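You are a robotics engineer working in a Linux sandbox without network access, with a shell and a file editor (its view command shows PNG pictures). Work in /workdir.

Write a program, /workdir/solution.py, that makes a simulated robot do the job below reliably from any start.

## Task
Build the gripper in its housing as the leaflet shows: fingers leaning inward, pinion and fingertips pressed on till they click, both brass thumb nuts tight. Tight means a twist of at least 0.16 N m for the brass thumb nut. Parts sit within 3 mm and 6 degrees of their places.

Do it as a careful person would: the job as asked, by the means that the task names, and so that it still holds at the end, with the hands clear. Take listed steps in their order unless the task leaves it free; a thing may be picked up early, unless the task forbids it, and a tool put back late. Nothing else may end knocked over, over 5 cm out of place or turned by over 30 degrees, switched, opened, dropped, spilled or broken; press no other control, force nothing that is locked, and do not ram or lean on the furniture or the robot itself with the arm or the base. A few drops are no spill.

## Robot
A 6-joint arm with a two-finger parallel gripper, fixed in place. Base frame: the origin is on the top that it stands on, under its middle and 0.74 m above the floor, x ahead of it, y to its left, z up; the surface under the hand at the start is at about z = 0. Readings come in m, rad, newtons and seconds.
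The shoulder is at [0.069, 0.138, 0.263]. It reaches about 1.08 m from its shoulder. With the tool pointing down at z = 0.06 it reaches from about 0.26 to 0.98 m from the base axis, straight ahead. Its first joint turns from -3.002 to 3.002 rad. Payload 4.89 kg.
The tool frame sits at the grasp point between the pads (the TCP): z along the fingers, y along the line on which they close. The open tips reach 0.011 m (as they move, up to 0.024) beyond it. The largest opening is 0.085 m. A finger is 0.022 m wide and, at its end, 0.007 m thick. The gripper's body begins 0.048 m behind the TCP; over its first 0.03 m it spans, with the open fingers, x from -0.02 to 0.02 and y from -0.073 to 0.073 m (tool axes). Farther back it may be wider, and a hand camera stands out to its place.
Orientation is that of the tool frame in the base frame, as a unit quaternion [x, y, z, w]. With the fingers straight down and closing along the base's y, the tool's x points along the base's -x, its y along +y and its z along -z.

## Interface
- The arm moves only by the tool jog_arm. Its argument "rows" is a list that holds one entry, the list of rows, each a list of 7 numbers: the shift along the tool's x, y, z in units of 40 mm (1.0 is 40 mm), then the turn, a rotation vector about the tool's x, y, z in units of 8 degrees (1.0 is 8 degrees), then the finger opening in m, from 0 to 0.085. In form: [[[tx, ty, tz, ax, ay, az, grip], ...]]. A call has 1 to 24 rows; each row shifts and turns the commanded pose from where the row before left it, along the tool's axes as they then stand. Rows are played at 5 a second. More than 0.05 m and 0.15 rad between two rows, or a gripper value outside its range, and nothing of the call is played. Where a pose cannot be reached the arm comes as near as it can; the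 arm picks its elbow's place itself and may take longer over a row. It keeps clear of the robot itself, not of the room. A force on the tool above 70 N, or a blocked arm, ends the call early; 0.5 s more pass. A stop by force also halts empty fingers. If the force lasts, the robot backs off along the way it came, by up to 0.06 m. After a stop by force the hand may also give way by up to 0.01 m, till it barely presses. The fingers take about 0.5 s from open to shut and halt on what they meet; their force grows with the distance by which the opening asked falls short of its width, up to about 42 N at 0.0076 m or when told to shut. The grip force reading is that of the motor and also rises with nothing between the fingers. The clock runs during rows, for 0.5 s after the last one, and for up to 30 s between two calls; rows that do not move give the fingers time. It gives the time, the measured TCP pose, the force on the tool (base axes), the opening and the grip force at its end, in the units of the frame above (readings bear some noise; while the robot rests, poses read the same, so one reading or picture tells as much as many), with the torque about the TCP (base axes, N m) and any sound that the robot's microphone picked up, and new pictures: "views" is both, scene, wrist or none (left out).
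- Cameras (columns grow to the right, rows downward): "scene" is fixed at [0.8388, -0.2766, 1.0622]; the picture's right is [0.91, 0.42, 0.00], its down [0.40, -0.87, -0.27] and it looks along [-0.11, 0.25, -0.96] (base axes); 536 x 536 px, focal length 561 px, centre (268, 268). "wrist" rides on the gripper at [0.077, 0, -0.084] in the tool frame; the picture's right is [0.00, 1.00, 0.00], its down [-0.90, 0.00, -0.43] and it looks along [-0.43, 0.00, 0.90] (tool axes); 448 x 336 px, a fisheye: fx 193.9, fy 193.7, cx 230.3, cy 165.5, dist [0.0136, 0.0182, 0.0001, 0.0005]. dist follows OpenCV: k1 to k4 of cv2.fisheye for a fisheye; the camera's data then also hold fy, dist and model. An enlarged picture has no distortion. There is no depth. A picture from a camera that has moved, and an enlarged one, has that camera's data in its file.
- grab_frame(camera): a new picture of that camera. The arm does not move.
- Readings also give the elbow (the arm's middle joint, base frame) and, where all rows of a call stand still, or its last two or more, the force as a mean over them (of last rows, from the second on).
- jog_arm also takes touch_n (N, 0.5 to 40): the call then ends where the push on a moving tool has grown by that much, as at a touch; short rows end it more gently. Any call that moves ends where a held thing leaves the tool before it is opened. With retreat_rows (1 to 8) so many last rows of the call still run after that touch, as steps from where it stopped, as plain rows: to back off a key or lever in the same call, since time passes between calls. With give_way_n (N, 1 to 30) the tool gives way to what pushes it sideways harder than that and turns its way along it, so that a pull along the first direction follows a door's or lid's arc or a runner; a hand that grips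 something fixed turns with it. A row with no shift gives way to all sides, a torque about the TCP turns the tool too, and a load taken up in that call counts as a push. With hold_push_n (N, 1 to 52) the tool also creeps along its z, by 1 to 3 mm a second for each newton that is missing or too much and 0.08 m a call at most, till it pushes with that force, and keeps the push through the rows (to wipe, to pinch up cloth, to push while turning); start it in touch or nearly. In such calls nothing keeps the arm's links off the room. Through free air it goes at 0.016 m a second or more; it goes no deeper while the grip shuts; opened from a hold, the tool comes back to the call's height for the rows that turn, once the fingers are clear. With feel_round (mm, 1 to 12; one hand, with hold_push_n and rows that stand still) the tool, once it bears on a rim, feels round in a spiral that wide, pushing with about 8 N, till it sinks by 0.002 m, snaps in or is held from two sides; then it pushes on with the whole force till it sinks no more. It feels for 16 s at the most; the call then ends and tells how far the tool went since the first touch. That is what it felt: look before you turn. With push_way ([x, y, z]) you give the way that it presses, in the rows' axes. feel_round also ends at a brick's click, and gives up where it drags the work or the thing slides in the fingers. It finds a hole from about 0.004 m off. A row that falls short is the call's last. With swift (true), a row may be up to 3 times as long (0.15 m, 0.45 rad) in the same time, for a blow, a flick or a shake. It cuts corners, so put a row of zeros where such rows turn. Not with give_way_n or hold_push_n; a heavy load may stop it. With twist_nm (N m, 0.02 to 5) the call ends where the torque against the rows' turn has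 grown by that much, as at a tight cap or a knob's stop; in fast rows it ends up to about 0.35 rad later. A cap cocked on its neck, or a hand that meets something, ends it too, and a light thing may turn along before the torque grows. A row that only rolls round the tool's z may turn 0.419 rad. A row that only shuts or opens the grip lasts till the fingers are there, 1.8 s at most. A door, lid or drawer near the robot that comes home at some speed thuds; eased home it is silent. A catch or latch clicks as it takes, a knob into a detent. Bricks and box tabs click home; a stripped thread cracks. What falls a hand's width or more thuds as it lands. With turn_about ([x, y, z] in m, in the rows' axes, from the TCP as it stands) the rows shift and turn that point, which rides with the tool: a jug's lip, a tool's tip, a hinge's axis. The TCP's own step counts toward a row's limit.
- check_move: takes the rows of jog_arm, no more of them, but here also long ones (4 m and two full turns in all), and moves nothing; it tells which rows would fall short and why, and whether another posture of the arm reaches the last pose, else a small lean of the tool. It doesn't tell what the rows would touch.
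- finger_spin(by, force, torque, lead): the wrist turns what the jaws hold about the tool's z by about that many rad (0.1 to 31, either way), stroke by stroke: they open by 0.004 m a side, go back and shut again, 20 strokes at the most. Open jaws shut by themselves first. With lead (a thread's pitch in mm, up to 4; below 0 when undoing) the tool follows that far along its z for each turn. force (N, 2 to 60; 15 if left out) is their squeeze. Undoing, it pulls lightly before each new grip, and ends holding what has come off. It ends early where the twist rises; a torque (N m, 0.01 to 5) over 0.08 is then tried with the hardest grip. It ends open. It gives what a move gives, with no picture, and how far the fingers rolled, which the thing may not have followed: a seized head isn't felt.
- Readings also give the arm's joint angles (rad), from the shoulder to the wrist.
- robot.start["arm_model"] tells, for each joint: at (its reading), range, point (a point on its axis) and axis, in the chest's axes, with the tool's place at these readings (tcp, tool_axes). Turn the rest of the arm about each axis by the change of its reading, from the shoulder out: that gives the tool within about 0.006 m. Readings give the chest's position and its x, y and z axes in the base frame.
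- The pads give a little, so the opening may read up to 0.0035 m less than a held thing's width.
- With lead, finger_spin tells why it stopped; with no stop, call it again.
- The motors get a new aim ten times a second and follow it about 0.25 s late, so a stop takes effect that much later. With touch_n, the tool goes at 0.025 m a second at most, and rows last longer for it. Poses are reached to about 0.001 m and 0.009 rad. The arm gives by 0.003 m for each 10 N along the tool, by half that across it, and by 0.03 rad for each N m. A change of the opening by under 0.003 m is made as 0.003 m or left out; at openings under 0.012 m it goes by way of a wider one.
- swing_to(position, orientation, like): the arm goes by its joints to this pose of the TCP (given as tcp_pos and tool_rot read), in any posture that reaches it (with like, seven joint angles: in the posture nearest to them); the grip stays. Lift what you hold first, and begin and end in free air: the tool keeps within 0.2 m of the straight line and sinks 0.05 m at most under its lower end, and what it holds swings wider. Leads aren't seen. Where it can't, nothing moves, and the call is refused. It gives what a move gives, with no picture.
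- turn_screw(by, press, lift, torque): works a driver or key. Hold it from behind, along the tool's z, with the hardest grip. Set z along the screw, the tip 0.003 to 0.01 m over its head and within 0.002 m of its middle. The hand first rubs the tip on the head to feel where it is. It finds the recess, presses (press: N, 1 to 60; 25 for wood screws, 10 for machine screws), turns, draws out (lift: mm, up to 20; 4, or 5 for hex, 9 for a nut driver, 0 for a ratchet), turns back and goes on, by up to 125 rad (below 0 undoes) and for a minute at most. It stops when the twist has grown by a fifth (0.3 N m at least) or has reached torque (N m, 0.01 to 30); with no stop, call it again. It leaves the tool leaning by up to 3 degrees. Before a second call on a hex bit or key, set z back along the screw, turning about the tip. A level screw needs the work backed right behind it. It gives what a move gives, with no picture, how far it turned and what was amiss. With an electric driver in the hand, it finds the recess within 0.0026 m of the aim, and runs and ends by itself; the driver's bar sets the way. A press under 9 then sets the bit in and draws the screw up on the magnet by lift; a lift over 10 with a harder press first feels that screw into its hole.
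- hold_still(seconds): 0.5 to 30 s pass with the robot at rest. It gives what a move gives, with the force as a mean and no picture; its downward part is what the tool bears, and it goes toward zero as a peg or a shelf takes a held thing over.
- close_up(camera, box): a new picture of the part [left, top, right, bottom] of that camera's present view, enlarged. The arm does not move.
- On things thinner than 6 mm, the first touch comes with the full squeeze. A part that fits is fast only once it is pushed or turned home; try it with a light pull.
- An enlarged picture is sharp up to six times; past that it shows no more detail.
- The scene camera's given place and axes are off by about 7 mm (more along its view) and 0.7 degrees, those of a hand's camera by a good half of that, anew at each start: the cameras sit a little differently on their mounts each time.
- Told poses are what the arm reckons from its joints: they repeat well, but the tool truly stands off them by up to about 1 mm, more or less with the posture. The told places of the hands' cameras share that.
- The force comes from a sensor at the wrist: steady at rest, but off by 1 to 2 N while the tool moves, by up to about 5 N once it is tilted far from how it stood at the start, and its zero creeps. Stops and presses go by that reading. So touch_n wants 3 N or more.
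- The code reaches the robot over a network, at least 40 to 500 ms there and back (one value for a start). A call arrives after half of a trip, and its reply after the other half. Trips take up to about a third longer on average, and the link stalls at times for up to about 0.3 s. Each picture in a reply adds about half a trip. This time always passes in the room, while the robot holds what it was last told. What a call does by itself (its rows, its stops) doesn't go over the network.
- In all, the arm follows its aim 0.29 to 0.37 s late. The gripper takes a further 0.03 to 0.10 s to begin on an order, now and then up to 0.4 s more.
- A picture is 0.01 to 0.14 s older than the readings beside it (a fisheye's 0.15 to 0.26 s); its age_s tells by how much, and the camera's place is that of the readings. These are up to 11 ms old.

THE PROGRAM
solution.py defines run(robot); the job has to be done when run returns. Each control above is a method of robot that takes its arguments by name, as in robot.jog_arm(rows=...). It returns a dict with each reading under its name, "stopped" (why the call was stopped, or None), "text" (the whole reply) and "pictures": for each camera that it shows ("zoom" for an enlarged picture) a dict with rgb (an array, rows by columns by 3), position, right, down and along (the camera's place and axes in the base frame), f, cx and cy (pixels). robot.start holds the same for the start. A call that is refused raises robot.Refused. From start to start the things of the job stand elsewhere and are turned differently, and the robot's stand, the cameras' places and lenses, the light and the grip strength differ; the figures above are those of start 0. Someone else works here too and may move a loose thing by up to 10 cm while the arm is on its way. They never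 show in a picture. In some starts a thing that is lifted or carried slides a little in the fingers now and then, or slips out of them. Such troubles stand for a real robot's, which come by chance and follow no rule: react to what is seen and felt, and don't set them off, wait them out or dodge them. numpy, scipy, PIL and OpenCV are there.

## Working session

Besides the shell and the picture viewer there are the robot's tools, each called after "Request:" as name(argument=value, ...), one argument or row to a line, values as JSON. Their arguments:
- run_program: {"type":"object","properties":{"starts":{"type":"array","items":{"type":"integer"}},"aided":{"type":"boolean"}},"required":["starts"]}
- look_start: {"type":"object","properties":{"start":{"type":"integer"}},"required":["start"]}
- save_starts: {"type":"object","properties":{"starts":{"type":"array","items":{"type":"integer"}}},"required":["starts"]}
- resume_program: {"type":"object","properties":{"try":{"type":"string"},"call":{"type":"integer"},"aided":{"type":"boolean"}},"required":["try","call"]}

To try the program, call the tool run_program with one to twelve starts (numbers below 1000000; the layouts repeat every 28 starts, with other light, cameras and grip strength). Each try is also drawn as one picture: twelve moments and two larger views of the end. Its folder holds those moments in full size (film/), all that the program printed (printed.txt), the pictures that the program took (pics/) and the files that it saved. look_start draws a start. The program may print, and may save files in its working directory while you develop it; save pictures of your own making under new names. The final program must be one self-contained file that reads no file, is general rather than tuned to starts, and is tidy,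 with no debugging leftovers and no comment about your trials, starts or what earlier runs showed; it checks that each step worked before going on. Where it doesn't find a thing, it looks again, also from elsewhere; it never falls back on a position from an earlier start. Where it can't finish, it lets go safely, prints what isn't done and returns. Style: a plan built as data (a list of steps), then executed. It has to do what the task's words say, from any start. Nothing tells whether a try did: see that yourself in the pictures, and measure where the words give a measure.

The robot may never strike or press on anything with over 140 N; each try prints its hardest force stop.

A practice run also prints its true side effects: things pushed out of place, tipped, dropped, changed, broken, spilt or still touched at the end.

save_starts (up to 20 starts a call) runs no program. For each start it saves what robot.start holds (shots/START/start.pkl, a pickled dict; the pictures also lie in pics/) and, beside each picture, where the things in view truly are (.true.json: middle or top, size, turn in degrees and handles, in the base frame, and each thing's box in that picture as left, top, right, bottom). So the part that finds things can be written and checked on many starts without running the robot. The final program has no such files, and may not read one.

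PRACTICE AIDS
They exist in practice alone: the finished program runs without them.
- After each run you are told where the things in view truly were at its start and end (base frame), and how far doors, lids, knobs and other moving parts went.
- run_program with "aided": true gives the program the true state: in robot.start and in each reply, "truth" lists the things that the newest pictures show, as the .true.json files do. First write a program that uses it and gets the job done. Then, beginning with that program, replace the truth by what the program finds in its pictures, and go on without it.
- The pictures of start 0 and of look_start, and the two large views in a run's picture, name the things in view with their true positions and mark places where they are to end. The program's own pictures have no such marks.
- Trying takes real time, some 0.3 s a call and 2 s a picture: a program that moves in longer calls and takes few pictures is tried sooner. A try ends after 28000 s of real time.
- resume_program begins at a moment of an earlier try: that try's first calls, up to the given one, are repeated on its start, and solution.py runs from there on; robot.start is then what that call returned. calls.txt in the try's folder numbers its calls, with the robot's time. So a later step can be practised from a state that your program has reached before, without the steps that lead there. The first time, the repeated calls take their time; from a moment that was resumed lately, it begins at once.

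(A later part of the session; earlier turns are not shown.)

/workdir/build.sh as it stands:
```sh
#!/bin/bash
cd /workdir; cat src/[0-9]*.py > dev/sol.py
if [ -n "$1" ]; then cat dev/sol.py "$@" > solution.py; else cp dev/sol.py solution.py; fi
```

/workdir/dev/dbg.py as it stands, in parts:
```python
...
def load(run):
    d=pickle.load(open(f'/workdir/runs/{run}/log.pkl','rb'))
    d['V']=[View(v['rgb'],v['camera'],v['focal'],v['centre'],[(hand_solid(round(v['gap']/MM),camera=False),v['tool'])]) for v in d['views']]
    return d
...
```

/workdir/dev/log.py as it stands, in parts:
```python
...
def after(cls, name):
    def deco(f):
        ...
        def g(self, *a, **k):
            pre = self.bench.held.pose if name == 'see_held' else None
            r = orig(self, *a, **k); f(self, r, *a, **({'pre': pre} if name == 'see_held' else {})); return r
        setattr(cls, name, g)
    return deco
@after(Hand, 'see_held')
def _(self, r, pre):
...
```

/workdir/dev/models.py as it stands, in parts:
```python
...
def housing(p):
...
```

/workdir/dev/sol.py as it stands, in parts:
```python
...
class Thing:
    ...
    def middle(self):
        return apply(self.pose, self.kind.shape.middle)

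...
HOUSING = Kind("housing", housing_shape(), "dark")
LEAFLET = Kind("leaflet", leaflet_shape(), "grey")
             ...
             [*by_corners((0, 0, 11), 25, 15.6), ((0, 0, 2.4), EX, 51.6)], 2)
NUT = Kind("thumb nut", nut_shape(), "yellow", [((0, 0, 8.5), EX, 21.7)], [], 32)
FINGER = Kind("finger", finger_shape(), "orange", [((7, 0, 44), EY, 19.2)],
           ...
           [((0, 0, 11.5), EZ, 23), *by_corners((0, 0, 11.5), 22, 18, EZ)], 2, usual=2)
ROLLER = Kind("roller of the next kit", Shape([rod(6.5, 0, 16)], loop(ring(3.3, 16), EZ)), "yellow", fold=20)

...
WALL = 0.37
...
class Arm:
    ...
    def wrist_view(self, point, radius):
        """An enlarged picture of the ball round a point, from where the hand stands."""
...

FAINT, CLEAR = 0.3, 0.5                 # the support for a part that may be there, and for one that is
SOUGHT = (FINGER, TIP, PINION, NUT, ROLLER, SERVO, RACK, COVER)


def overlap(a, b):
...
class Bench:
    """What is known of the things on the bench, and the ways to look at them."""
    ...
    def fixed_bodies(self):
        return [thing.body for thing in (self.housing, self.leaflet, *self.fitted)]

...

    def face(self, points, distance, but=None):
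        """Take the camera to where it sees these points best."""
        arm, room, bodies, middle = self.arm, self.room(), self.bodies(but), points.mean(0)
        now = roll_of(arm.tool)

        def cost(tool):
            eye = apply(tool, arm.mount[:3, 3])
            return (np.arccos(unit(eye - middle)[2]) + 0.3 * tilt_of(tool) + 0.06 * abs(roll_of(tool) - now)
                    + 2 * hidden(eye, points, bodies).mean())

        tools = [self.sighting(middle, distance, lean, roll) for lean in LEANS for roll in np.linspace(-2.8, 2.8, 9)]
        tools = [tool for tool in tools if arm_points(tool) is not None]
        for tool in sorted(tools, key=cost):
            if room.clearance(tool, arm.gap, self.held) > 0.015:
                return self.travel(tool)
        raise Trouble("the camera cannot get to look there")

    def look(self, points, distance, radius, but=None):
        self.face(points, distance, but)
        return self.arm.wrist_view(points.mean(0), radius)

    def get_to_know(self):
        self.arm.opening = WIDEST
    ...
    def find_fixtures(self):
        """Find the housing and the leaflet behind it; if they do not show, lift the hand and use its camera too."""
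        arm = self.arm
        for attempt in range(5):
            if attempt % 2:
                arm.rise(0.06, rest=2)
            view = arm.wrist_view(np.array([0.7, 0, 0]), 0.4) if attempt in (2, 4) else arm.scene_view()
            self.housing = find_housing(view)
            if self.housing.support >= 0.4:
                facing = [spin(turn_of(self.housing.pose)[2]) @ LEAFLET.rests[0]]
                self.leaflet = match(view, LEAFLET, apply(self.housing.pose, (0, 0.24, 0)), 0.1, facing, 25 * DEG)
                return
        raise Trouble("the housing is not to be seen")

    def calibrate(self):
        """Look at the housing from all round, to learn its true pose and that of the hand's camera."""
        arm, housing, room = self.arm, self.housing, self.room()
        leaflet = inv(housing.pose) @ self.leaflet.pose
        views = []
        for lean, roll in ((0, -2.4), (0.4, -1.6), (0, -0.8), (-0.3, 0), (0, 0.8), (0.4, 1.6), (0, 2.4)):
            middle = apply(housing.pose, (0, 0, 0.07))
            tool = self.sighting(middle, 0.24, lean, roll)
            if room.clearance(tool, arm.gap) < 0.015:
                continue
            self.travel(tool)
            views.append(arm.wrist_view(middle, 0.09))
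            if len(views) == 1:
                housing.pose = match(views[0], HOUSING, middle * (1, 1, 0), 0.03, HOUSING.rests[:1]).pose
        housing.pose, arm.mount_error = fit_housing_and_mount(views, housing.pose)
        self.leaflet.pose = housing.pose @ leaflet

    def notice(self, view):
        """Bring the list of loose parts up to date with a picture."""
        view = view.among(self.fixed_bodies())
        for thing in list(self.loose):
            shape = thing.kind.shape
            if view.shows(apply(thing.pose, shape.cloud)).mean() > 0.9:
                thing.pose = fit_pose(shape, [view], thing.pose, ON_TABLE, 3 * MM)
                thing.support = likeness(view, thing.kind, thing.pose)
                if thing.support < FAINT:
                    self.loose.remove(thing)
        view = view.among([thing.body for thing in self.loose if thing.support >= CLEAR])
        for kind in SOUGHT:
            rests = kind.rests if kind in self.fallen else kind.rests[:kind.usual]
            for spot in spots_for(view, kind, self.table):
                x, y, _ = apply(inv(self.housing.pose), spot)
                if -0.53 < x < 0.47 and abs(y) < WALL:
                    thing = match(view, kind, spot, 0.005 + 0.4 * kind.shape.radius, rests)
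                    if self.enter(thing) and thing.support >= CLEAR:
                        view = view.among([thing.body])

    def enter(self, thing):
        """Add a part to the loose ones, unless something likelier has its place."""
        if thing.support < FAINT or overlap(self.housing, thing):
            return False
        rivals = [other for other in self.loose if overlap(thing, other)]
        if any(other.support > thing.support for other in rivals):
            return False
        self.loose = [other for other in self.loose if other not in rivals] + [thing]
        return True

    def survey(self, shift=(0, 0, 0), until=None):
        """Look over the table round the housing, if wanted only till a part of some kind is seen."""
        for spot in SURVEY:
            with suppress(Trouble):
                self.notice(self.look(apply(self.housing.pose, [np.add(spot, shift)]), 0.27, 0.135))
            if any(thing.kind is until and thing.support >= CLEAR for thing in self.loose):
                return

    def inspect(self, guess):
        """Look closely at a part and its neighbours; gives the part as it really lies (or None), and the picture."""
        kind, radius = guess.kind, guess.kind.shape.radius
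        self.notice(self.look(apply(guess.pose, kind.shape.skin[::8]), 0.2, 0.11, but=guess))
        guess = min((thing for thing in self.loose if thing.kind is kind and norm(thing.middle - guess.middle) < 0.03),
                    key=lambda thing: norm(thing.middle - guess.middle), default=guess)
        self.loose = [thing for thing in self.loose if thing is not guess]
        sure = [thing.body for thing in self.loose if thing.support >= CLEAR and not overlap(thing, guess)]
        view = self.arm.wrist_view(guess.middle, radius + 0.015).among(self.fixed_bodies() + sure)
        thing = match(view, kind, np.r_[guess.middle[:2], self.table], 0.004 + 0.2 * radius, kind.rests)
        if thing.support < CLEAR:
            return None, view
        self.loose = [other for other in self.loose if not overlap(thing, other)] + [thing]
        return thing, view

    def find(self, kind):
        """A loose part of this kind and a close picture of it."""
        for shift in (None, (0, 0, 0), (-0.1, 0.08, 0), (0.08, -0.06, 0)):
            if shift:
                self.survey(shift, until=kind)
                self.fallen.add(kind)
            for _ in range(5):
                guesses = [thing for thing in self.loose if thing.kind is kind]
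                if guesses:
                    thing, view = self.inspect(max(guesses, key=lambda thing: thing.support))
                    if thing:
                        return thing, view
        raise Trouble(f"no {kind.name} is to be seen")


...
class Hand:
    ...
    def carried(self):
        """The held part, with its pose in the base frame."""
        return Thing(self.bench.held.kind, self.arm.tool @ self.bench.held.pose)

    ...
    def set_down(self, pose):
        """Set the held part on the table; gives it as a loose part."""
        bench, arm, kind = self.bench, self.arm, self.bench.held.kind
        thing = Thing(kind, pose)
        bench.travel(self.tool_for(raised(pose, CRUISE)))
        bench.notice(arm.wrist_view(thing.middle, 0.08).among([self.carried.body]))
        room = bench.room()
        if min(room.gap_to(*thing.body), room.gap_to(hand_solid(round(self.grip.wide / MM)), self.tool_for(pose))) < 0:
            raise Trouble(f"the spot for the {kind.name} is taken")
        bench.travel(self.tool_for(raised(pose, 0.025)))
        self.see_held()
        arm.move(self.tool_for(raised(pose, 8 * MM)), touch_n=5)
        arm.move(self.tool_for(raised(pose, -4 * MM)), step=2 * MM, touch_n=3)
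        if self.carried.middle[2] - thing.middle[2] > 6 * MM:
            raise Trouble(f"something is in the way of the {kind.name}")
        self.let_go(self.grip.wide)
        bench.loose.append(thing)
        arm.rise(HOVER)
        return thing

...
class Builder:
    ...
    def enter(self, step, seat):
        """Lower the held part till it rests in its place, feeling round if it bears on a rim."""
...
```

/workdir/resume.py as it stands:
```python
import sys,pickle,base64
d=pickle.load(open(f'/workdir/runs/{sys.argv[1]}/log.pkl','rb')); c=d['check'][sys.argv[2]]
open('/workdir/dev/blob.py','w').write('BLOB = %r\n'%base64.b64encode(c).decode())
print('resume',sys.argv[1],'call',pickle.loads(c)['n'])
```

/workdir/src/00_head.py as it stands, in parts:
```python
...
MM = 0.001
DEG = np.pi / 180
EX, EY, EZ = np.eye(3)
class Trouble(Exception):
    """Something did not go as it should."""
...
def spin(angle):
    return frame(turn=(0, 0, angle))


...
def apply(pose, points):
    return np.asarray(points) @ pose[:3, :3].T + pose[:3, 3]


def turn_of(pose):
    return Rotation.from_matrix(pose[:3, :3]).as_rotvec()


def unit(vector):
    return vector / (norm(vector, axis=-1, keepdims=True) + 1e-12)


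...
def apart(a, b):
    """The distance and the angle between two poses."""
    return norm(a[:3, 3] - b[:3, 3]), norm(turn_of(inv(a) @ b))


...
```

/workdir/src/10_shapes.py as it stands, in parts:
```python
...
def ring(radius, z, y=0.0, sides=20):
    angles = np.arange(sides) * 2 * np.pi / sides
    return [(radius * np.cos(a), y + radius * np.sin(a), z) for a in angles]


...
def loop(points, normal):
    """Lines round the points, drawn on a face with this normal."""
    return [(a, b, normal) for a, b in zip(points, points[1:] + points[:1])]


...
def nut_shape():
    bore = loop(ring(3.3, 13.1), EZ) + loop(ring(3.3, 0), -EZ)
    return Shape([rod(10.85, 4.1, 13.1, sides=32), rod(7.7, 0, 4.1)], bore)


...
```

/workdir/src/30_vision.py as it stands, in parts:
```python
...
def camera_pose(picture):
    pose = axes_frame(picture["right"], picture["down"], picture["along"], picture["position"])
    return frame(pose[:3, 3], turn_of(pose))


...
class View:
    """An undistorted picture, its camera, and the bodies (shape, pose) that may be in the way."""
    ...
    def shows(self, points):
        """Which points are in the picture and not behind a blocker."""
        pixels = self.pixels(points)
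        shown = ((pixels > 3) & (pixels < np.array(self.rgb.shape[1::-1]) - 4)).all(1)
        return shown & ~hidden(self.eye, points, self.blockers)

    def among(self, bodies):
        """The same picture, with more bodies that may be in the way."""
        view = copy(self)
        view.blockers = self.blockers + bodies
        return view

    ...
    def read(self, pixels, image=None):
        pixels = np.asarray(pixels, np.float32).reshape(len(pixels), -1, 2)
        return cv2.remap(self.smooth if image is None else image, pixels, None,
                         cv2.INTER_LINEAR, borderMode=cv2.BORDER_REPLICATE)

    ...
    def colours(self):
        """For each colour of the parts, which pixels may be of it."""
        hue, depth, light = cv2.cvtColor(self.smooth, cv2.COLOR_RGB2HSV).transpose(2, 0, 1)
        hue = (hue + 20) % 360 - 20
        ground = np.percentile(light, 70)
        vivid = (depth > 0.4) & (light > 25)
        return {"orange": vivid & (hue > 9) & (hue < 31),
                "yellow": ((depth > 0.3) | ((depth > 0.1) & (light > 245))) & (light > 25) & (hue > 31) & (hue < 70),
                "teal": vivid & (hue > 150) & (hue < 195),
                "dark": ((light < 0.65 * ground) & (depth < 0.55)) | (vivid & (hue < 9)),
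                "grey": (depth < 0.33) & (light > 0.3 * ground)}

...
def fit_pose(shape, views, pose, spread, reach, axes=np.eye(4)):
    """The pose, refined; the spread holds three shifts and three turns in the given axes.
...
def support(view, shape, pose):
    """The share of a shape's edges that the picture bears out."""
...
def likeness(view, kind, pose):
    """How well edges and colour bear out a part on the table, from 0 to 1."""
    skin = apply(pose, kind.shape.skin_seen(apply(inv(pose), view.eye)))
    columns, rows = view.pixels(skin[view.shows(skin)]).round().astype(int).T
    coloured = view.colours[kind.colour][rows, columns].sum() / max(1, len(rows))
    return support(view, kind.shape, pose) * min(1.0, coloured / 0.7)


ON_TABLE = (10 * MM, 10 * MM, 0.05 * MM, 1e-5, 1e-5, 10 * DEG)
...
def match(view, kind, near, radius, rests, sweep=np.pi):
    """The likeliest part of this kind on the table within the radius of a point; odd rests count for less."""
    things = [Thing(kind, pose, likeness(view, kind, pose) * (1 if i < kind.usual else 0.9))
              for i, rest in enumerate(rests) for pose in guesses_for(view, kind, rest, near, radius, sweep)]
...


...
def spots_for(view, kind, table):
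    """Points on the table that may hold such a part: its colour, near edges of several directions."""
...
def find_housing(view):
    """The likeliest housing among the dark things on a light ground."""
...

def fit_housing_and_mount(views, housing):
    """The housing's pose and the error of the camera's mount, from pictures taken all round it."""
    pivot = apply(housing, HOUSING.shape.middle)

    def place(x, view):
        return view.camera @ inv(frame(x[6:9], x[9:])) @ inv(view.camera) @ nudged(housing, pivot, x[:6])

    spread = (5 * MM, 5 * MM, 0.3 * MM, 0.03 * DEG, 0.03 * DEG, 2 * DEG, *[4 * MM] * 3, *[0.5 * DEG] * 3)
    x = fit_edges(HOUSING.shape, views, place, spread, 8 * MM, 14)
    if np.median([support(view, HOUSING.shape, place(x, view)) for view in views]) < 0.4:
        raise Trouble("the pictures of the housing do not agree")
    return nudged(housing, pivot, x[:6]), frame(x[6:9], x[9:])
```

View /tmp/m.png

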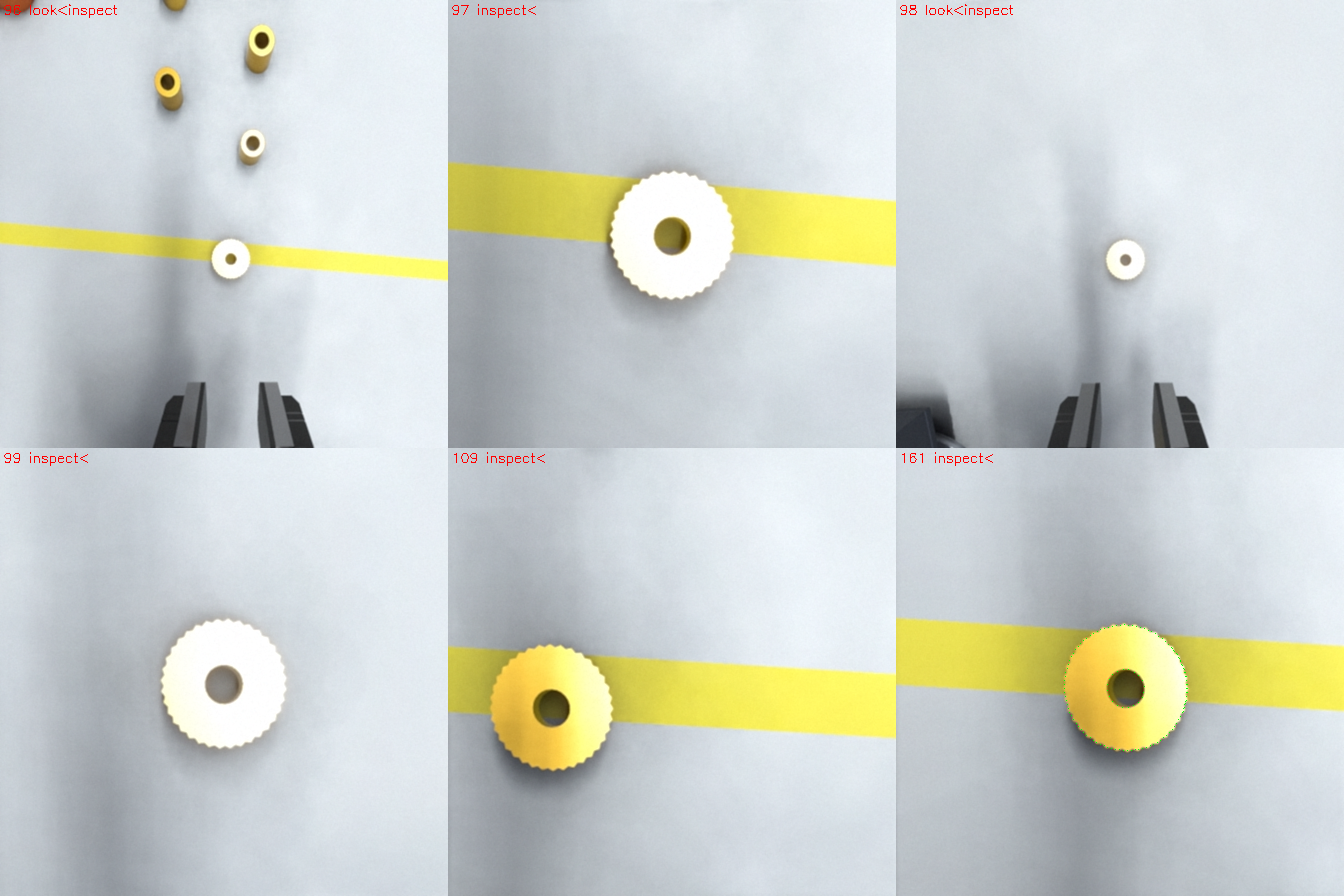

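Request:
save_starts(
  starts=[900,901,902,903,904,905,906,907,908,909,910,911,912,913,914,915,916,917,918,919],
)

```text
shots/900: start.pkl, pics/000_scene.true.json, pics/000_wrist.true.json
shots/901: start.pkl, pics/000_scene.true.json, pics/000_wrist.true.json
shots/902: start.pkl, pics/000_scene.true.json, pics/000_wrist.true.json
shots/903: start.pkl, pics/000_scene.true.json, pics/000_wrist.true.json
shots/904: start.pkl, pics/000_scene.true.json, pics/000_wrist.true.json
shots/905: start.pkl, pics/000_scene.true.json, pics/000_wrist.true.json
shots/906: start.pkl, pics/000_scene.true.json, pics/000_wrist.true.json
shots/907: start.pkl, pics/000_scene.true.json, pics/000_wrist.true.json
shots/908: start.pkl, pics/000_scene.true.json, pics/000_wrist.true.json
shots/909: start.pkl, pics/000_scene.true.json, pics/000_wrist.true.json
shots/910: start.pkl, pics/000_scene.true.json, pics/000_wrist.true.json
shots/911: start.pkl, pics/000_scene.true.json, pics/000_wrist.true.json
shots/912: start.pkl, pics/000_scene.true.json, pics/000_wrist.true.json
shots/913: start.pkl, pics/000_scene.true.json, pics/000_wrist.true.json
shots/914: start.pkl, pics/000_scene.true.json, pics/000_wrist.true.json
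shots/915: start.pkl, pics/000_scene.true.json, pics/000_wrist.true.json
shots/916: start.pkl, pics/000_scene.true.json, pics/000_wrist.true.json
shots/917: start.pkl, pics/000_scene.true.json, pics/000_wrist.true.json
shots/918: start.pkl, pics/000_scene.true.json, pics/000_wrist.true.json
shots/919: start.pkl, pics/000_scene.true.json, pics/000_wrist.true.json
```

```bash
cd /workdir/dev && cat > t16.py <<'E'
from dbg import *
HL=pickle.load(open('HL28.pkl','rb'))
for i in [int(a) for a in sys.argv[1:]]:
    s=pickle.load(open(f'../shots/{i}/start.pkl','rb')); p=s['pictures']['scene']
    v=View(p['rgb'],camera_pose(p),p['f'],(p['cx'],p['cy'])); h=find_housing(v); out=[]
    true=HL[i%28][0]
    for pose in (h.pose,h.pose@spin(np.pi)):
        l=match(v,LEAFLET,apply(pose,(0,.24,0)),.1,[spin(turn_of(pose)[2])@LEAFLET.rests[0]],25*DEG)
        out.append('%s %.2f'%('T' if pose[:3,0]@true[:3,0]>0 else 'f',l.support))
    print(i,'%.2f d%.0f'%(h.support,apart(h.pose,true)[0]*1000),*out,end=' | ',flush=True)
E
timeout 570 python3 t16.py $(seq 0 27) $(seq 900 919)
```

```text
0 0.66 d0 T 0.29 f 0.14 | 1 0.62 d0 T 0.35 f 0.18 | 2 0.75 d1 T 0.32 f 0.09 | 3 0.62 d0 T 0.36 f 0.07 | 4 0.66 d0 T 0.46 f 0.15 | 5 0.65 d0 T 0.50 f 0.13 | 6 0.53 d0 T 0.44 f 0.18 | 7 0.60 d0 T 0.35 f 0.16 | 8 0.67 d0 T 0.44 f 0.16 | 9 0.64 d0 T 0.43 f 0.09 | 10 0.54 d0 T 0.42 f 0.19 | 11 0.66 d0 T 0.36 f 0.21 | 12 0.67 d0 T 0.27 f 0.15 | 13 0.63 d0 T 0.47 f 0.16 | 14 0.65 d0 T 0.50 f 0.17 | 15 0.63 d0 T 0.40 f 0.17 | 16 0.63 d0 T 0.47 f 0.13 | 17 0.66 d0 T 0.45 f 0.14 | 18 0.65 d0 T 0.44 f 0.15 | 19 0.64 d0 T 0.42 f 0.18 | 20 0.60 d0 T 0.43 f 0.03 | 21 0.66 d0 T 0.39 f 0.14 | 22 0.62 d0 T 0.53 f 0.16 | 23 0.67 d0 T 0.40 f 0.16 | 24 0.66 d0 T 0.43 f 0.11 | 25 0.67 d0 T 0.29 f 0.16 | 26 0.67 d0 T 0.42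 f 0.13 | 27 0.71 d0 T 0.35 f 0.20 | 900 0.63 d26 T 0.41 f 0.15 | 901 0.65 d15 T 0.45 f 0.12 | 902 0.66 d24 T 0.30 f 0.13 | 903 0.64 d17 T 0.41 f 0.16 | 904 0.67 d8 T 0.45 f 0.14 | 905 0.62 d14 T 0.32 f 0.17 | 906 0.58 d15 T 0.38 f 0.13 | 907 0.64 d22 T 0.38 f 0.06 | 908 0.66 d15 T 0.42 f 0.14 | 909 0.60 d3 T 0.46 f 0.14 | 910 0.64 d23 T 0.51 f 0.14 | 911 0.68 d11 T 0.43 f 0.16 | 912 0.64 d28 T 0.46 f 0.17 | 913 0.71 d15 T 0.35 f 0.13 | 914 0.62 d17 T 0.51 f 0.13 | 915 0.66 d13 T 0.48 f 0.13 | 916 0.61 d3 T 0.34 f 0.16 | 917 0.57 d9 T 0.46 f 0.16 | 918 0.56 d31 T 0.45 f 0.17 | 919 0.67 d23 T 0.37 f 0.20 | 
```

```bash
cd /workdir && cat > dev/ed.py <<'E'
def sub(f,a,b,n=1):
    f='/workdir/src/'+[x for x in __import__('os').listdir('/workdir/src') if x.startswith(str(f).zfill(2))][0]
    s=open(f).read(); assert s.count(a)>=1,(f,a); assert n==0 or s.count(a)==1,('many',f,a); open(f,'w').write(s.replace(a,b))
def between(f,a,b,new):
    f='/workdir/src/'+[x for x in __import__('os').listdir('/workdir/src') if x.startswith(str(f).zfill(2))][0]
    s=open(f).read(); i=s.index(a); j=s.index(b,i+1) if b else len(s); open(f,'w').write(s[:i]+new+s[j:])
E
cd dev; python3 - <<'E'
from ed import *
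sub(30,'''        return {"orange": vivid & (hue > 9) & (hue < 31),
                "yellow": ((depth > 0.3) | ((depth > 0.1) & (light > 245))) & (light > 25) & (hue > 31) & (hue < 70),
''','''        yellow = ((depth > 0.3) | ((depth > 0.1) & (light > 235))) & (light > 25) & (hue > 31) & (hue < 70)
        glare = light > max(235, (ground + 255) / 2)
        return {"orange": vivid & (hue > 9) & (hue < 31),
                "yellow": yellow,
                "brass": yellow | glare,
''')
sub(20,'nut_shape(), "yellow"','nut_shape(), "brass"')
sub(20,'loop(ring(3.3, 16), EZ)), "yellow"','loop(ring(3.3, 16), EZ)), "brass"')
between(70,'''            self.housing = find_housing(view)''','''        raise Trouble("the housing is not''','''            housing = find_housing(view)
            if housing.support >= 0.4:
                ways = [(pose, find_leaflet(view, pose)) for pose in (housing.pose, housing.pose @ spin(np.pi))]
                housing.pose, self.leaflet = max(ways, key=lambda way: support(view, HOUSING.shape, way[0]) + way[1].support)
                self.housing = housing
                return
''')
sub(30,'''def fit_housing_and_mount''','''def find_leaflet(view, housing):
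    """The likeliest leaflet behind a housing in this pose."""
    facing = spin(turn_of(housing)[2]) @ LEAFLET.rests[0]
    return match(view, LEAFLET, apply(housing, (0, 0.24, 0)), 0.1, [facing], 25 * DEG)


def fit_housing_and_mount''')
sub(70,'''                housing.pose = match(views[0], HOUSING, middle * (1, 1, 0), 0.03, HOUSING.rests[:1]).pose
''','''                facing = spin(turn_of(housing.pose)[2])
                housing.pose = match(views[0], HOUSING, middle * (1, 1, 0), 0.045, [facing], 10 * DEG).pose
''')
sub(70,'spot, 0.005 + 0.4 * kind.shape.radius, rests)','spot, 0.015 + 0.2 * kind.shape.radius, rests)')
sub(70,'''    def face(self, points, distance, but=None):
        """Take the camera to where it sees these points best."""''','''    def face(self, points, distance, but=None, slant=0.0):
        """Take the camera to where it sees these points best, from above or at about this slant."""''')
sub(70,'''(np.arccos(unit(eye - middle)[2]) + 0.3''','''(abs(np.arccos(unit(eye - middle)[2]) - slant) + 0.3''')
sub(70,'''    def look(self, points, distance, radius, but=None):
        self.face(points, distance, but)
        return self.arm.wrist_view(points.mean(0), radius)

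''','')
sub(70,'''                self.notice(self.look(apply(self.housing.pose, [np.add(spot, shift)]), 0.27, 0.135))
''','''                point = apply(self.housing.pose, np.add(spot, shift))
                self.face(point[None], 0.27)
                self.notice(self.arm.wrist_view(point, 0.135))
''')
sub(70,'def inspect(self, guess):','def inspect(self, guess, slant=0.0):')
sub(70,'''        self.notice(self.look(apply(guess.pose, kind.shape.skin[::8]), 0.2, 0.11, but=guess))
''','''        self.face(apply(guess.pose, kind.shape.skin[::8]), 0.2, guess, slant)
        self.notice(self.arm.wrist_view(guess.middle, 0.11))
''')
sub(70,'''radius + 0.015).among(self.fixed_bodies() + sure)''','''radius + 0.02).among(self.fixed_bodies() + sure)''')
sub(70,'''self.table], 0.004 + 0.2 * radius, kind.rests)''','''self.table], 0.01 + 0.1 * radius, kind.rests)''')
sub(70,'''        for shift in (None, (0, 0, 0), (-0.1, 0.08, 0), (0.08, -0.06, 0)):''','''        for shift, slant in ((None, 0), ((0, 0, 0), 0.35), ((-0.1, 0.08, 0), 0), ((0.08, -0.06, 0), 0.6)):''')
sub(70,'''key=lambda thing: thing.support))
                    if thing:''','''key=lambda thing: thing.support), slant)
                    if thing:''')
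E
cd ..; ./build.sh dev/log.py; sed -i "s/self.bench.held.pose if name/self.bench.held.pose if name/" dev/log.py; cd dev; cat > t17.py <<'E'
from dbg import *
d=load('024_start0'); b=Bench(None); b.housing=Thing(HOUSING,d['H']); b.leaflet=Thing(LEAFLET,d['L'])
for i in (96,98,108,110,112,160):
    b.loose=[]; t=time.time(); b.notice(d['V'][i]); print(i,[(x.kind.name[:6],round(float(x.support),2),(x.middle[:2]*1000).round().tolist()) for x in b.loose],'%.1fs'%(time.time()-t))
E
timeout 200 python3 t17.py; cat t5.py
```

```text
96 [('thumb ', 1.0, [1061.0, -103.0]), ('roller', 1.0, [1143.0, -65.0]), ('roller', 0.89, [1165.0, -110.0]), ('roller', 0.85, [1120.0, -110.0]), ('roller', 0.35, [1188.0, -65.0]), ('rack', 0.34, [1091.0, -105.0])] 2.4s
98 [('thumb ', 1.0, [913.0, -172.0])] 1.2s
108 [('thumb ', 0.99, [1061.0, -103.0]), ('roller', 0.99, [1143.0, -64.0]), ('roller', 0.98, [1165.0, -110.0]), ('roller', 0.65, [1188.0, -65.0]), ('roller', 0.96, [1120.0, -109.0]), ('rack', 0.35, [1091.0, -125.0])] 2.5s
110 [('thumb ', 1.0, [1061.0, -103.0]), ('roller', 0.83, [1165.0, -110.0]), ('roller', 1.0, [1143.0, -65.0]), ('roller', 0.69, [1120.0, -110.0]), ('rack', 0.34, [1091.0, -106.0])] 2.0s
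112 [('thumb ', 0.79, [1060.0, -103.0]), ('roller', 0.85, [1165.0, -110.0]), ('roller', 0.84, [1188.0, -65.0]), ('roller', 0.85, [1143.0, -64.0]), ('roller', 0.84, [1120.0, -110.0]), ('rack', 0.35, [1091.0, -74.0])] 3.4s
160 [('thumb ', 0.99, [1061.0, -103.0]), ('roller', 0.97, [1143.0, -65.0]), ('roller', 0.97, [1165.0, -110.0]), ('roller', 0.95, [1120.0, -110.0]), ('roller', 0.6, [1188.0, -65.0]), ('rack', 0.37, [1091.0, -126.0])] 2.5s
from dbg import *
for run in sys.argv[1:]:
    s=int(run.split('start')[1]); d=load(run); tr=[x for x in truth(s) if x['name'] in NAME and x['name']!='roller']; t=time.time()
    b=Bench(None); b.housing=Thing(HOUSING,d['H']); b.leaflet=Thing(LEAFLET,d['L'])
    V=d['V'][-6:] if 'tag' not in d['views'][0] else [v for v,m in zip(d['V'],d['views']) if 'survey' in m['tag']][:15]
    for v in V: b.notice(v)
    out=[]; rest=list(b.loose)
    for x in tr:
        m=[f for f in rest if f.kind is NAME[x['name']] and norm(f.middle-x['centre'])<0.007]
        if m:
            rest.remove(m[0]); yaw=(turn_of(m[0].pose@inv(true_thing(x).pose))[2]/DEG)
            out.append('%s%d%s'%(m[0].kind.name[-3:],m[0].support*100,'' if m[0].kind.fold>1 or abs(yaw)<10 else '(%d)'%yaw))
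        else: out.append('MISS-'+x['name'])
    print(run,'%.0fs'%(time.time()-t),' '.join(out),'\n   FP',[(f.kind.name[-5:],round(f.support*100),*(apply(inv(d['H']),f.middle)[:2]*1000).round().astype(int).tolist()) for f in rest if f.kind is not ROLLER or apply(inv(d['H']),f.middle)[0]<0.35],flush=True)
```

```bash
cd /workdir/dev; python3 - <<'E'
from ed import *
between(70,'    def notice(','    def enter(','''    def notice(self, view, least=FAINT):
        """Bring the list of loose parts up to date with a picture; those in full view need the least support."""
        view = bare = view.among(self.fixed_bodies())

        def in_full_view(thing):
            return bare.shows(apply(thing.pose, thing.kind.shape.cloud)).mean() > 0.9

        for thing in filter(in_full_view, self.loose):
            thing.pose = fit_pose(thing.kind.shape, [view], thing.pose, ON_TABLE, 3 * MM)
            thing.support = likeness(view, thing.kind, thing.pose)
        view = view.among([thing.body for thing in self.loose if thing.support >= CLEAR])
        for kind in SOUGHT:
            rests = kind.rests if kind in self.fallen else kind.rests[:kind.usual]
            for spot in spots_for(view, kind, self.table):
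                x, y, _ = apply(inv(self.housing.pose), spot)
                if -0.53 < x < 0.47 and abs(y) < WALL:
                    thing = match(view, kind, spot, 0.015 + 0.2 * kind.shape.radius, rests)
                    if self.enter(thing) and thing.support >= CLEAR:
                        view = view.among([thing.body])
        self.loose = [thing for thing in self.loose if thing.support >= least or not in_full_view(thing)]

''')
sub(70,'self.notice(self.arm.wrist_view(guess.middle, 0.11))','self.notice(self.arm.wrist_view(guess.middle, 0.11), LIKELY)')
sub(80,'.among([self.carried.body]))\n        room','.among([self.carried.body]), LIKELY)\n        room')
sub(70,'''

FAINT, CLEAR = 0.3, 0.5                 # the support for a part that may be there, and for one that is
''','''FAINT, LIKELY, CLEAR = 0.3, 0.42, 0.5   # the support for a part that may be there, up to one that is
''')
E
cd ..; ./build.sh dev/log.py; cd dev; timeout 400 python3 t5.py 024_start0 022_start21 018_start8
```

```text
024_start0 26s rvo85 ack60 ger69 ack69 ger70 ate77 ion72 tip73 tip80 nut83 nut74 
   FP [('rack', 31, -72, 9), ('plate', 48, 464, 195)]
022_start21 21s rvo86 ack81 ger79 ack71 ger78 ate50 ion64 tip70 tip69 nut76 nut67 
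   FP [('plate', 31, 465, 195), ('servo', 32, -185, 179)]
018_start8 26s rvo91 ack70 ger75 ack72 ger71 ate71 ion67 tip49 MISS-fingertip nut69 nut81 
   FP [('inger', 37, 449, 49), ('servo', 32, 190, 198), ('plate', 38, 456, 195), ('ertip', 46, -78, -73)]
```

Request:
run_program(
  starts=[21,0],
)

```text
start 21: the program ran to its end; ended at 136 s after 49 calls; force stops 0; side effects: none; picture: runs/026_start21/film.png
truly, at the start (base frame, m): servo middle [0.054, 0.711, 0.022], turned -69.0 degrees; toothed rack middle [0.337, 0.377, 0.016], turned 40.0 degrees; gripper finger middle [0.12, 0.766, 0.032], turned -142.0 degrees; toothed rack middle [0.343, 0.647, 0.016], turned 99.0 degrees; gripper finger middle [0.127, 0.56, 0.032], turned -63.0 degrees; cover plate middle [0.224, 0.53, 0.009], turned -117.0 degrees; pinion middle [0.029, 0.557, 0.005], turned -48.0 degrees; fingertip middle [0.18, 0.608, 0.008], turned -83.0 degrees; fingertip middle [0.366, 0.791, 0.008], turned -133.0 degrees; brass thumb nut middle [-0.017, 0.459, 0.007], turned 36.0 degrees; brass thumb nut middle [0.155, 0.658, 0.007], turned -5.0 degrees; roller middle [0.14, 0.33, 0.008], turned -90.0 degrees; roller middle [0.185, 0.307, 0.008], turned -90.0 degrees; roller middle [0.14, 0.285, 0.008], turned -90.0 degrees; roller middle [0.185, 0.262, 0.008], turned -90.0 degrees; lobed disc middle [0.28, 0.25, 0.01], turned -78.0 degrees
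truly, at the end (base frame, m): servo middle [0.054, 0.711, 0.022], turned -69.0 degrees; toothed rack middle [0.337, 0.377, 0.016], turned 40.0 degrees; gripper finger middle [0.12, 0.766, 0.032], turned -142.0 degrees; toothed rack middle [0.343, 0.647, 0.016], turned 99.0 degrees; gripper finger middle [0.127, 0.56, 0.032], turned -63.0 degrees; cover plate middle [0.224, 0.53, 0.009], turned -117.0 degrees; pinion middle [0.029, 0.557, 0.005], turned -48.0 degrees; fingertip middle [0.18, 0.608, 0.008], turned -83.0 degrees; fingertip middle [0.366, 0.791, 0.008], turned -133.0 degrees; brass thumb nut middle [-0.017, 0.459, 0.007], turned 36.0 degrees; brass thumb nut middle [0.155, 0.658, 0.007], turned -5.0 degrees; roller middle [0.14, 0.33, 0.008], turned -90.0 degrees; roller middle [0.14, 0.285, 0.008], turned -90.0 degrees; roller middle [0.14, 0.24, 0.008], turned -90.0 degrees; leaflet middle [0.507, 0.686, 0.133], turned -87.0 degrees
CRASH t(lambda: builder.carry_out(step), lambda: persist(builder.hand.recover, lambda: None, 3), 6)
  File "solution.py", line 1823, in _carry
  File "solution.py", line 1543, in carry_out
  File "solution.py", line 1343, in find
  File "solution.py", line 1788, in g
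TypeError: _() takes 3 positional arguments but 4 were given

 done 0

start 0: the program ran to its end; ended at 110 s after 49 calls; force stops 0; side effects: none; picture: runs/026_start0/film.png
truly, at the start (base frame, m): servo middle [0.835, 0.108, 0.022], turned -110.0 degrees; toothed rack middle [0.985, -0.258, 0.016], turned 47.0 degrees; gripper finger middle [0.546, -0.072, 0.032], turned 69.0 degrees; toothed rack middle [0.895, -0.07, 0.016], turned -162.0 degrees; gripper finger middle [0.476, -0.251, 0.032], turned -125.0 degrees; cover plate middle [1.051, -0.001, 0.009], turned -42.0 degrees; pinion middle [0.79, -0.133, 0.005], turned -107.0 degrees; fingertip middle [0.582, 0.061, 0.008], turned 58.0 degrees; fingertip middle [0.859, 0.034, 0.008], turned 134.0 degrees; brass thumb nut middle [0.913, -0.172, 0.007], turned 144.0 degrees; brass thumb nut middle [1.061, -0.103, 0.007], turned 143.0 degrees
truly, at the end (base frame, m): servo middle [0.835, 0.108, 0.022], turned -110.0 degrees; toothed rack middle [0.985, -0.258, 0.016], turned 47.0 degrees; gripper finger middle [0.546, -0.072, 0.032], turned 69.0 degrees; toothed rack middle [0.895, -0.07, 0.016], turned -162.0 degrees; gripper finger middle [0.476, -0.251, 0.032], turned -125.0 degrees; cover plate middle [1.051, -0.001, 0.009], turned -42.0 degrees; pinion middle [0.79, -0.133, 0.005], turned -107.0 degrees; fingertip middle [0.582, 0.061, 0.008], turned 58.0 degrees; fingertip middle [0.859, 0.034, 0.008], turned 134.0 degrees; brass thumb nut middle [0.913, -0.172, 0.007], turned 144.0 degrees; brass thumb nut middle [1.061, -0.103, 0.007], turned 143.0 degrees; leaflet middle [0.757, 0.256, 0.133], turned -1.0 degrees; roller middle [1.143, -0.065, 0.008], turned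 0.0 degrees; roller middle [1.12, -0.11, 0.008], turned 0.0 degrees; lobed disc middle [1.2, 0.03, 0.01], turned 12.0 degrees
CRASH t(lambda: builder.carry_out(step), lambda: persist(builder.hand.recover, lambda: None, 3), 6)
  File "solution.py", line 1823, in _carry
  File "solution.py", line 1543, in carry_out
  File "solution.py", line 1343, in find
  File "solution.py", line 1788, in g
TypeError: _() takes 3 positional arguments but 4 were given

 done 0
```

```bash
cd /workdir && python3 - <<'E'
s=open('dev/log.py').read()
s=s.replace("r = orig(self, *a, **k); f(self, r, *a, **({'pre': pre} if name == 'see_held' else {})); return r",
"""r = orig(self, *a, **k)
            try: f(self, r, *a[:f.__code__.co_argcount - 2 - (name == 'see_held')], **({'pre': pre} if name == 'see_held' else {}))
            except Exception as e: print('HOOK', name, repr(e))
            return r""")
open('dev/log.py','w').write(s)
E
python3 resume.py 026_start21 servo; ./build.sh dev/blob.py dev/log.py; cut -c1-400 runs/026_start*/full.txt | grep -E "^(housing|loose)"
```

```text
resume 026_start21 call 46
housing [759.66 -19.3   -0.32   0.01   0.     0.03] mount [-1.86  1.09  2.68  0.19  0.31  0.03]
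loose: inger 0.70 (545 -71); ertip 0.72 (582 62); inion 0.72 (789 -132); servo 0.83 (835 109); rack 0.70 (894 -70); b nut 0.77 (1061 -103); b nut 0.87 (913 -172); plate 0.77 (1050 -0); plate 0.39 (1221 174); ertip 0.53 (859 35); inger 0.63 (475 -250); rack 0.68 (985 -257)
housing [230.52 690.32   0.03   0.01   0.   -90.31] mount [-0.58 -5.27  2.5  -0.3  -0.01 -0.23]
loose: inger 0.81 (121 766); servo 0.84 (55 710); inger 0.75 (128 561); ertip 0.64 (181 610); b nut 0.72 (155 657); inion 0.66 (29 557); plate 0.80 (224 530); rack 0.80 (338 377); plate 0.31 (424 223); rack 0.74 (343 647); ertip 0.72 (366 791); b nut 0.78 (-16 460)
```

Request:
resume_program(
  try="026_start21",
  call=46,
)

```text
start 21: the program ran to its end; ended at 1178 s after 364 calls; force stops 0; side effects: none; picture: runs/027_start21/film.png
truly, at the start (base frame, m): servo middle [0.054, 0.711, 0.022], turned -69.0 degrees; toothed rack middle [0.337, 0.377, 0.016], turned 40.0 degrees; gripper finger middle [0.12, 0.766, 0.032], turned -142.0 degrees; toothed rack middle [0.343, 0.647, 0.016], turned 99.0 degrees; gripper finger middle [0.127, 0.56, 0.032], turned -63.0 degrees; cover plate middle [0.224, 0.53, 0.009], turned -117.0 degrees; pinion middle [0.029, 0.557, 0.005], turned -48.0 degrees; fingertip middle [0.18, 0.608, 0.008], turned -83.0 degrees; fingertip middle [0.366, 0.791, 0.008], turned -133.0 degrees; brass thumb nut middle [-0.017, 0.459, 0.007], turned 36.0 degrees; brass thumb nut middle [0.155, 0.658, 0.007], turned -5.0 degrees; roller middle [0.14, 0.33, 0.008], turned -90.0 degrees; roller middle [0.185, 0.307, 0.008], turned -90.0 degrees; roller middle [0.14, 0.285, 0.008], turned -90.0 degrees; roller middle [0.185, 0.262, 0.008], turned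 -90.0 degrees; lobed disc middle [0.28, 0.25, 0.01], turned -78.0 degrees
truly, at the end (base frame, m): servo middle [0.23, 0.68, 0.054], turned -91.0 degrees; toothed rack middle [0.22, 0.709, 0.086], turned -91.0 degrees; gripper finger middle [0.081, 0.546, 0.032], turned -99.0 degrees; toothed rack middle [0.241, 0.671, 0.086], turned 90.0 degrees; gripper finger middle [0.23, 0.641, 0.11], turned 90.0 degrees; cover plate middle [0.23, 0.69, 0.089], turned -90.0 degrees; fingertip middle [0.08, 0.539, 0.067], turned -100.0 degrees; fingertip middle [0.366, 0.791, 0.008], turned -133.0 degrees; brass thumb nut middle [0.184, 0.69, 0.091], turned 7.0 degrees; brass thumb nut middle [0.276, 0.69, 0.091], turned 17.0 degrees; roller middle [0.14, 0.33, 0.008], turned -90.0 degrees; roller middle [0.185, 0.307, 0.008], turned -90.0 degrees; roller middle [0.14, 0.285, 0.008], turned -90.0 degrees; roller middle [0.185, 0.262, 0.008], turned -90.0 degrees; roller middle [0.14, 0.24, 0.008], turned -90.0 degrees; roller middle [0.185, 0.217, 0.008], turned -90.0 degrees
   SLID [-1.46 -0.46  1.54 -0.   -0.91 -0.05] q 0.62 gap 22.3 pic 133
   SLID [-1.21 -0.    0.86 -0.   -0.85  0.02] q 0.81 gap 18.4 pic 139
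Trouble: the first fingertip does not sit right.
Trouble: the first fingertip met something over its place.
Trouble: the spot for the fingertip is taken.
Trouble: the spot for the fingertip is taken.
Trouble: the spot for the fingertip is taken.
Not done: first fingertip, second fingertip
 done 9
```

```bash
cd /workdir; grep -v "#" runs/027_start21/full.txt | grep -v "^The" | cut -c1-150 | head -48;  sed -n '/== first finger /,$p' runs/027_start21/full.txt | cut -c1-250
```

```text
loose: inger 0.81 (121 766); servo 0.84 (55 710); inger 0.75 (128 561); ertip 0.64 (181 610); b nut 0.72 (155 657); inion 0.66 (29 557); plate 0.80 (2
== servo call 46 t 0 cpu 1
   inspect servo q 0.84 -> 0.63 [ 54. 711.  22.] up 1.00 pic 1
   took w40 tilt 0 [-0.4   0.18  0.46  0.    0.01 -0.05] q 0.86 gap 40.0 pic 3
   lined [-0.36 -0.28 17.91  0.09  0.18 -0.17] seen [ 0.16  0.28 -0.1 ] pic 9
   entered [-0.23 -0.09  0.36 -0.26 -0.01  0.36]
   measured [ 0.18 -0.21  0.61 -0.25 -0.    0.25] q 0.84 pic 13
== pinion call 73 t 179.9 cpu 6
   inspect pinion q 0.91 -> 0.88 [ 29. 557.   5.] up 1.00 pic 15
   took w39 tilt 0 [-0.17  0.11  0.08 -0.   -0.    0.17] q 0.87 gap 39.1 pic 17
   lined [ 0.21  0.4   8.79 -0.17  0.08 -0.17] seen [ 0.07  0.15 -0.09] pic 22
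   entered [-0.7   0.01  1.83  0.1  -0.34  0.38]
   pressed True [-0.45 -0.55  0.23]
   measured [-0.23  0.15  0.41  0.2   0.02  0.34] q 0.86 pic 26
== first rack call 103 t 238.0 cpu 10
   inspect rack q 0.77 -> 0.78 [338. 377.  16.] up 1.00 pic 28
   took w12 tilt 0 [-0.14  0.   -0.18  0.   -0.    0.04] q 0.86 gap 12.0 pic 30
   lined [ 0.19  0.04 12.84 -0.13 -0.03 -0.09] seen [ 0.27 -0.15 -0.14] pic 34
   entered [-0.54  0.29  0.69  0.27 -0.01 -0.1 ]
   measured [ 0.08  0.59  0.39  0.26 -0.01 -0.21] q 0.89 pic 38
== second rack call 129 t 295.5 cpu 15
   inspect rack q 0.75 -> 0.75 [344. 647.  16.] up 1.00 pic 40
   took w12 tilt 0 [ 0.28  0.16 -0.26 -0.   -0.    0.09] q 0.73 gap 12.0 pic 42
   lined [ 0.22 -0.08 13.1  -0.03 -0.57 -0.26] seen [-0.29 -0.28 -0.18] pic 48
   entered [0.52 0.12 0.82 0.09 0.11 0.2 ]
   measured [-0.18 -0.23  0.33  0.09  0.06  0.16] q 0.85 pic 52
== cover plate call 157 t 347.3 cpu 20
   inspect cover plate q 0.88 -> 0.87 [224. 530.   9.] up 1.00 pic 54
   took w16 tilt 0 [-0.49 -0.02  0.42  0.   -0.    0.09] q 0.74 gap 16.1 pic 56
   lined [ 0.3  -0.12 15.98 -0.16  0.34 -0.21] seen [-0.18 -0.22 -0.03] pic 63
   entered [ 0.71  0.35  0.21  0.25 -0.05  0.25]
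   measured [-0.17 -0.59  0.17  0.2  -0.06  0.04] q 0.81 pic 67
== first thumb nut call 187 t 400.9 cpu 25
   inspect thumb nut q 0.79 -> 0.81 [155. 658.   7.] up 1.00 pic 69
   took w22 tilt 15 [ 0.55 -0.01  0.58 -0.    0.    0.  ] q 0.75 gap 20.8 pic 71
   inspect thumb nut q 0.76 -> 0.81 [ 81. 661.   7.] up 1.00 pic 75
   took w22 tilt 0 [ 0.34 -0.03 -0.2   0.   -0.   -0.  ] q 0.71 gap 20.8 pic 77
   lined [ 0.27  0.18 10.78 -0.05 -0.02 -0.09] seen [ 0.14  0.18 -0.09] pic 81
   entered [-0.7   0.23  6.37 -0.09  0.07 -0.01]
   screwed True 1.1
   measured [ 0.07  0.03 -0.37 -0.   -0.    0.19] q 0.76 pic 85
== second thumb nut call 230 t 643.2 cpu 41
   inspect thumb nut q 0.79 -> 0.75 [-17. 460.   7.] up 1.00 pic 87
   took w22 tilt 0 [ 0.09 -0.13 -0.73 -0.    0.    0.  ] q 0.80 gap 22.1 pic 89
   lined [-0.13 -0.09 10.74  0.04 -0.16 -0.11] seen [ 0.14 -0.28 -0.04] pic 96
   entered [-0.57  0.51  6.36  0.14  0.34  0.22]
   screwed True -1.6
   measured [-0.06 -0.05  0.34 -0.   -0.    0.29] q 0.76 pic 100
== first finger call 262 t 852.7 cpu 48
   inspect finger q 0.63 -> 0.75 [121. 766.  32.] up 1.00 pic 102
   took w19 tilt 0 [ 0.03 -0.13 -0.2   0.    0.    0.  ] q 0.72 gap 19.2 pic 104
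   lined [ 0.17  0.04 27.56  0.23 -0.08  0.18] seen [-0.23  0.01 -0.03] pic 108
   #278 jog_arm {'touch_n': 5} | stopped in row 11: the force on the tool changed by as much as was asked | {} z 139.7 F [0.1, 0.2, 1.0] gap 18.7
   entered [-0.21 -0.55 -0.29  0.16  0.01  0.23]
   measured [ 0.16  0.18 -0.04  0.13  0.04  0.15] q 0.63 pic 112
The first finger is in.
== second finger call 286 t 898.1 cpu 52
   inspect finger q 0.59 -> 0.65 [128. 560.  32.] up 1.00 pic 114
   took w19 tilt 0 [-0.15 -0.09 -0.1   0.    0.   -0.02] q 0.76 gap 19.2 pic 116
   lined [-0.05 -0.03 27.03  0.02  0.4  -0.15] seen [ 0.16 -0.33  0.34] pic 123
   #310 jog_arm {'touch_n': 5} | stopped in row 11: the force on the tool changed by as much as was asked | {} z 140.7 F [0.8, 0.2, 1.2] gap 19.2
   entered [ 0.71  0.87  0.21  0.   -0.34 -0.12]
   measured [ 0.17  0.58  0.23 -0.02 -0.32 -0.34] q 0.77 pic 127
The second finger is in.
== first fingertip call 318 t 960.0 cpu 57
   inspect fingertip q 0.48 -> 0.79 [181. 609.   8.] up -0.00 pic 129
   took w23 tilt 25 [ 0.71  0.04 -0.17  0.   -0.    0.01] q 0.57 gap 22.3 pic 131
   SLID [-1.46 -0.46  1.54 -0.   -0.91 -0.05] q 0.62 gap 22.3 pic 133
   #335 jog_arm {'touch_n': 3} | stopped in row 7: the force on the tool changed by as much as was asked | {} z 28.3 F [-0.5, -0.5, 0.6] gap 22.3
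   inspect fingertip q 0.61 -> 0.82 [109. 600.   8.] up -0.00 pic 135
   took w19 tilt 45 [-0.15 -0.    0.58 -0.    0.    0.  ] q 0.76 gap 18.4 pic 137
   SLID [-1.21 -0.    0.86 -0.   -0.85  0.02] q 0.81 gap 18.4 pic 139
   #354 jog_arm {'touch_n': 3} | stopped in row 6: the force on the tool changed by as much as was asked | {} z 32.8 F [-1.7, 0.0, 1.7] gap 18.4
   inspect fingertip q 0.56 -> 0.52 [111. 602.  11.] up 1.00 pic 141
   took w19 tilt 0 [ 0.01 -0.02  0.62  0.    0.01 -0.05] q 0.79 gap 18.4 pic 143
   lined [ 0.27 -0.03 12.02 -0.1  -0.21  0.09] seen [ 0.1  -0.2  -0.07] pic 147
   #373 jog_arm {'touch_n': 5} | stopped in row 5: the force on the tool changed by as much as was asked | {} z 172.9 F [0.3, -0.2, 1.3] gap 19.2
   #374 jog_arm {'hold_push_n': 12, 'feel_round': 2} | stopped in row 3: it sank and bears again, or is held from two sides | {'mean force': [0.45, -0.57, 7.33], 'the tool went since the first touch': [-0.0003, 0.0008, -0.006], 'heard': 'snap'} z 166
   #375 jog_arm {'hold_push_n': 2} | None | {'mean force': [0.1, 0.17, 2.07]} z 166.4 F [0.1, 0.0, 2.4] gap 18.7
   entered [-2.04  0.14 -0.27 -0.09  0.09 -1.33]
   #376 jog_arm {'hold_push_n': 2} | None | {'mean force': [0.21, 0.19, 2.22]} z 166.4 F [0.3, 0.1, 2.4] gap 18.7
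   pressed True [-2.04  0.14 -0.27]
   measured [-2.16  0.73 -0.8  -0.08  0.07 -1.26] q 0.54 pic 151
Trouble: the first fingertip does not sit right.
   took w19 tilt 0 [-0.09  0.1   0.56  0.    0.    0.02] q 0.85 gap 19.2 pic 153
   #395 jog_arm {'touch_n': 5} | stopped in row 4: the force on the tool changed by as much as was asked | {} z 189.1 F [0.1, 0.3, -0.6] gap 19.2
Trouble: the first fingertip met something over its place.
Trouble: the spot for the fingertip is taken.
Trouble: the spot for the fingertip is taken.
Trouble: the spot for the fingertip is taken.
Not done: first fingertip, second fingertip
   #408 jog_arm {'touch_n': 4} | stopped in row 2: the force on the tool changed by as much as was asked | {} z 87.9 F [0.7, 0.3, 1.6] gap 18.7
```

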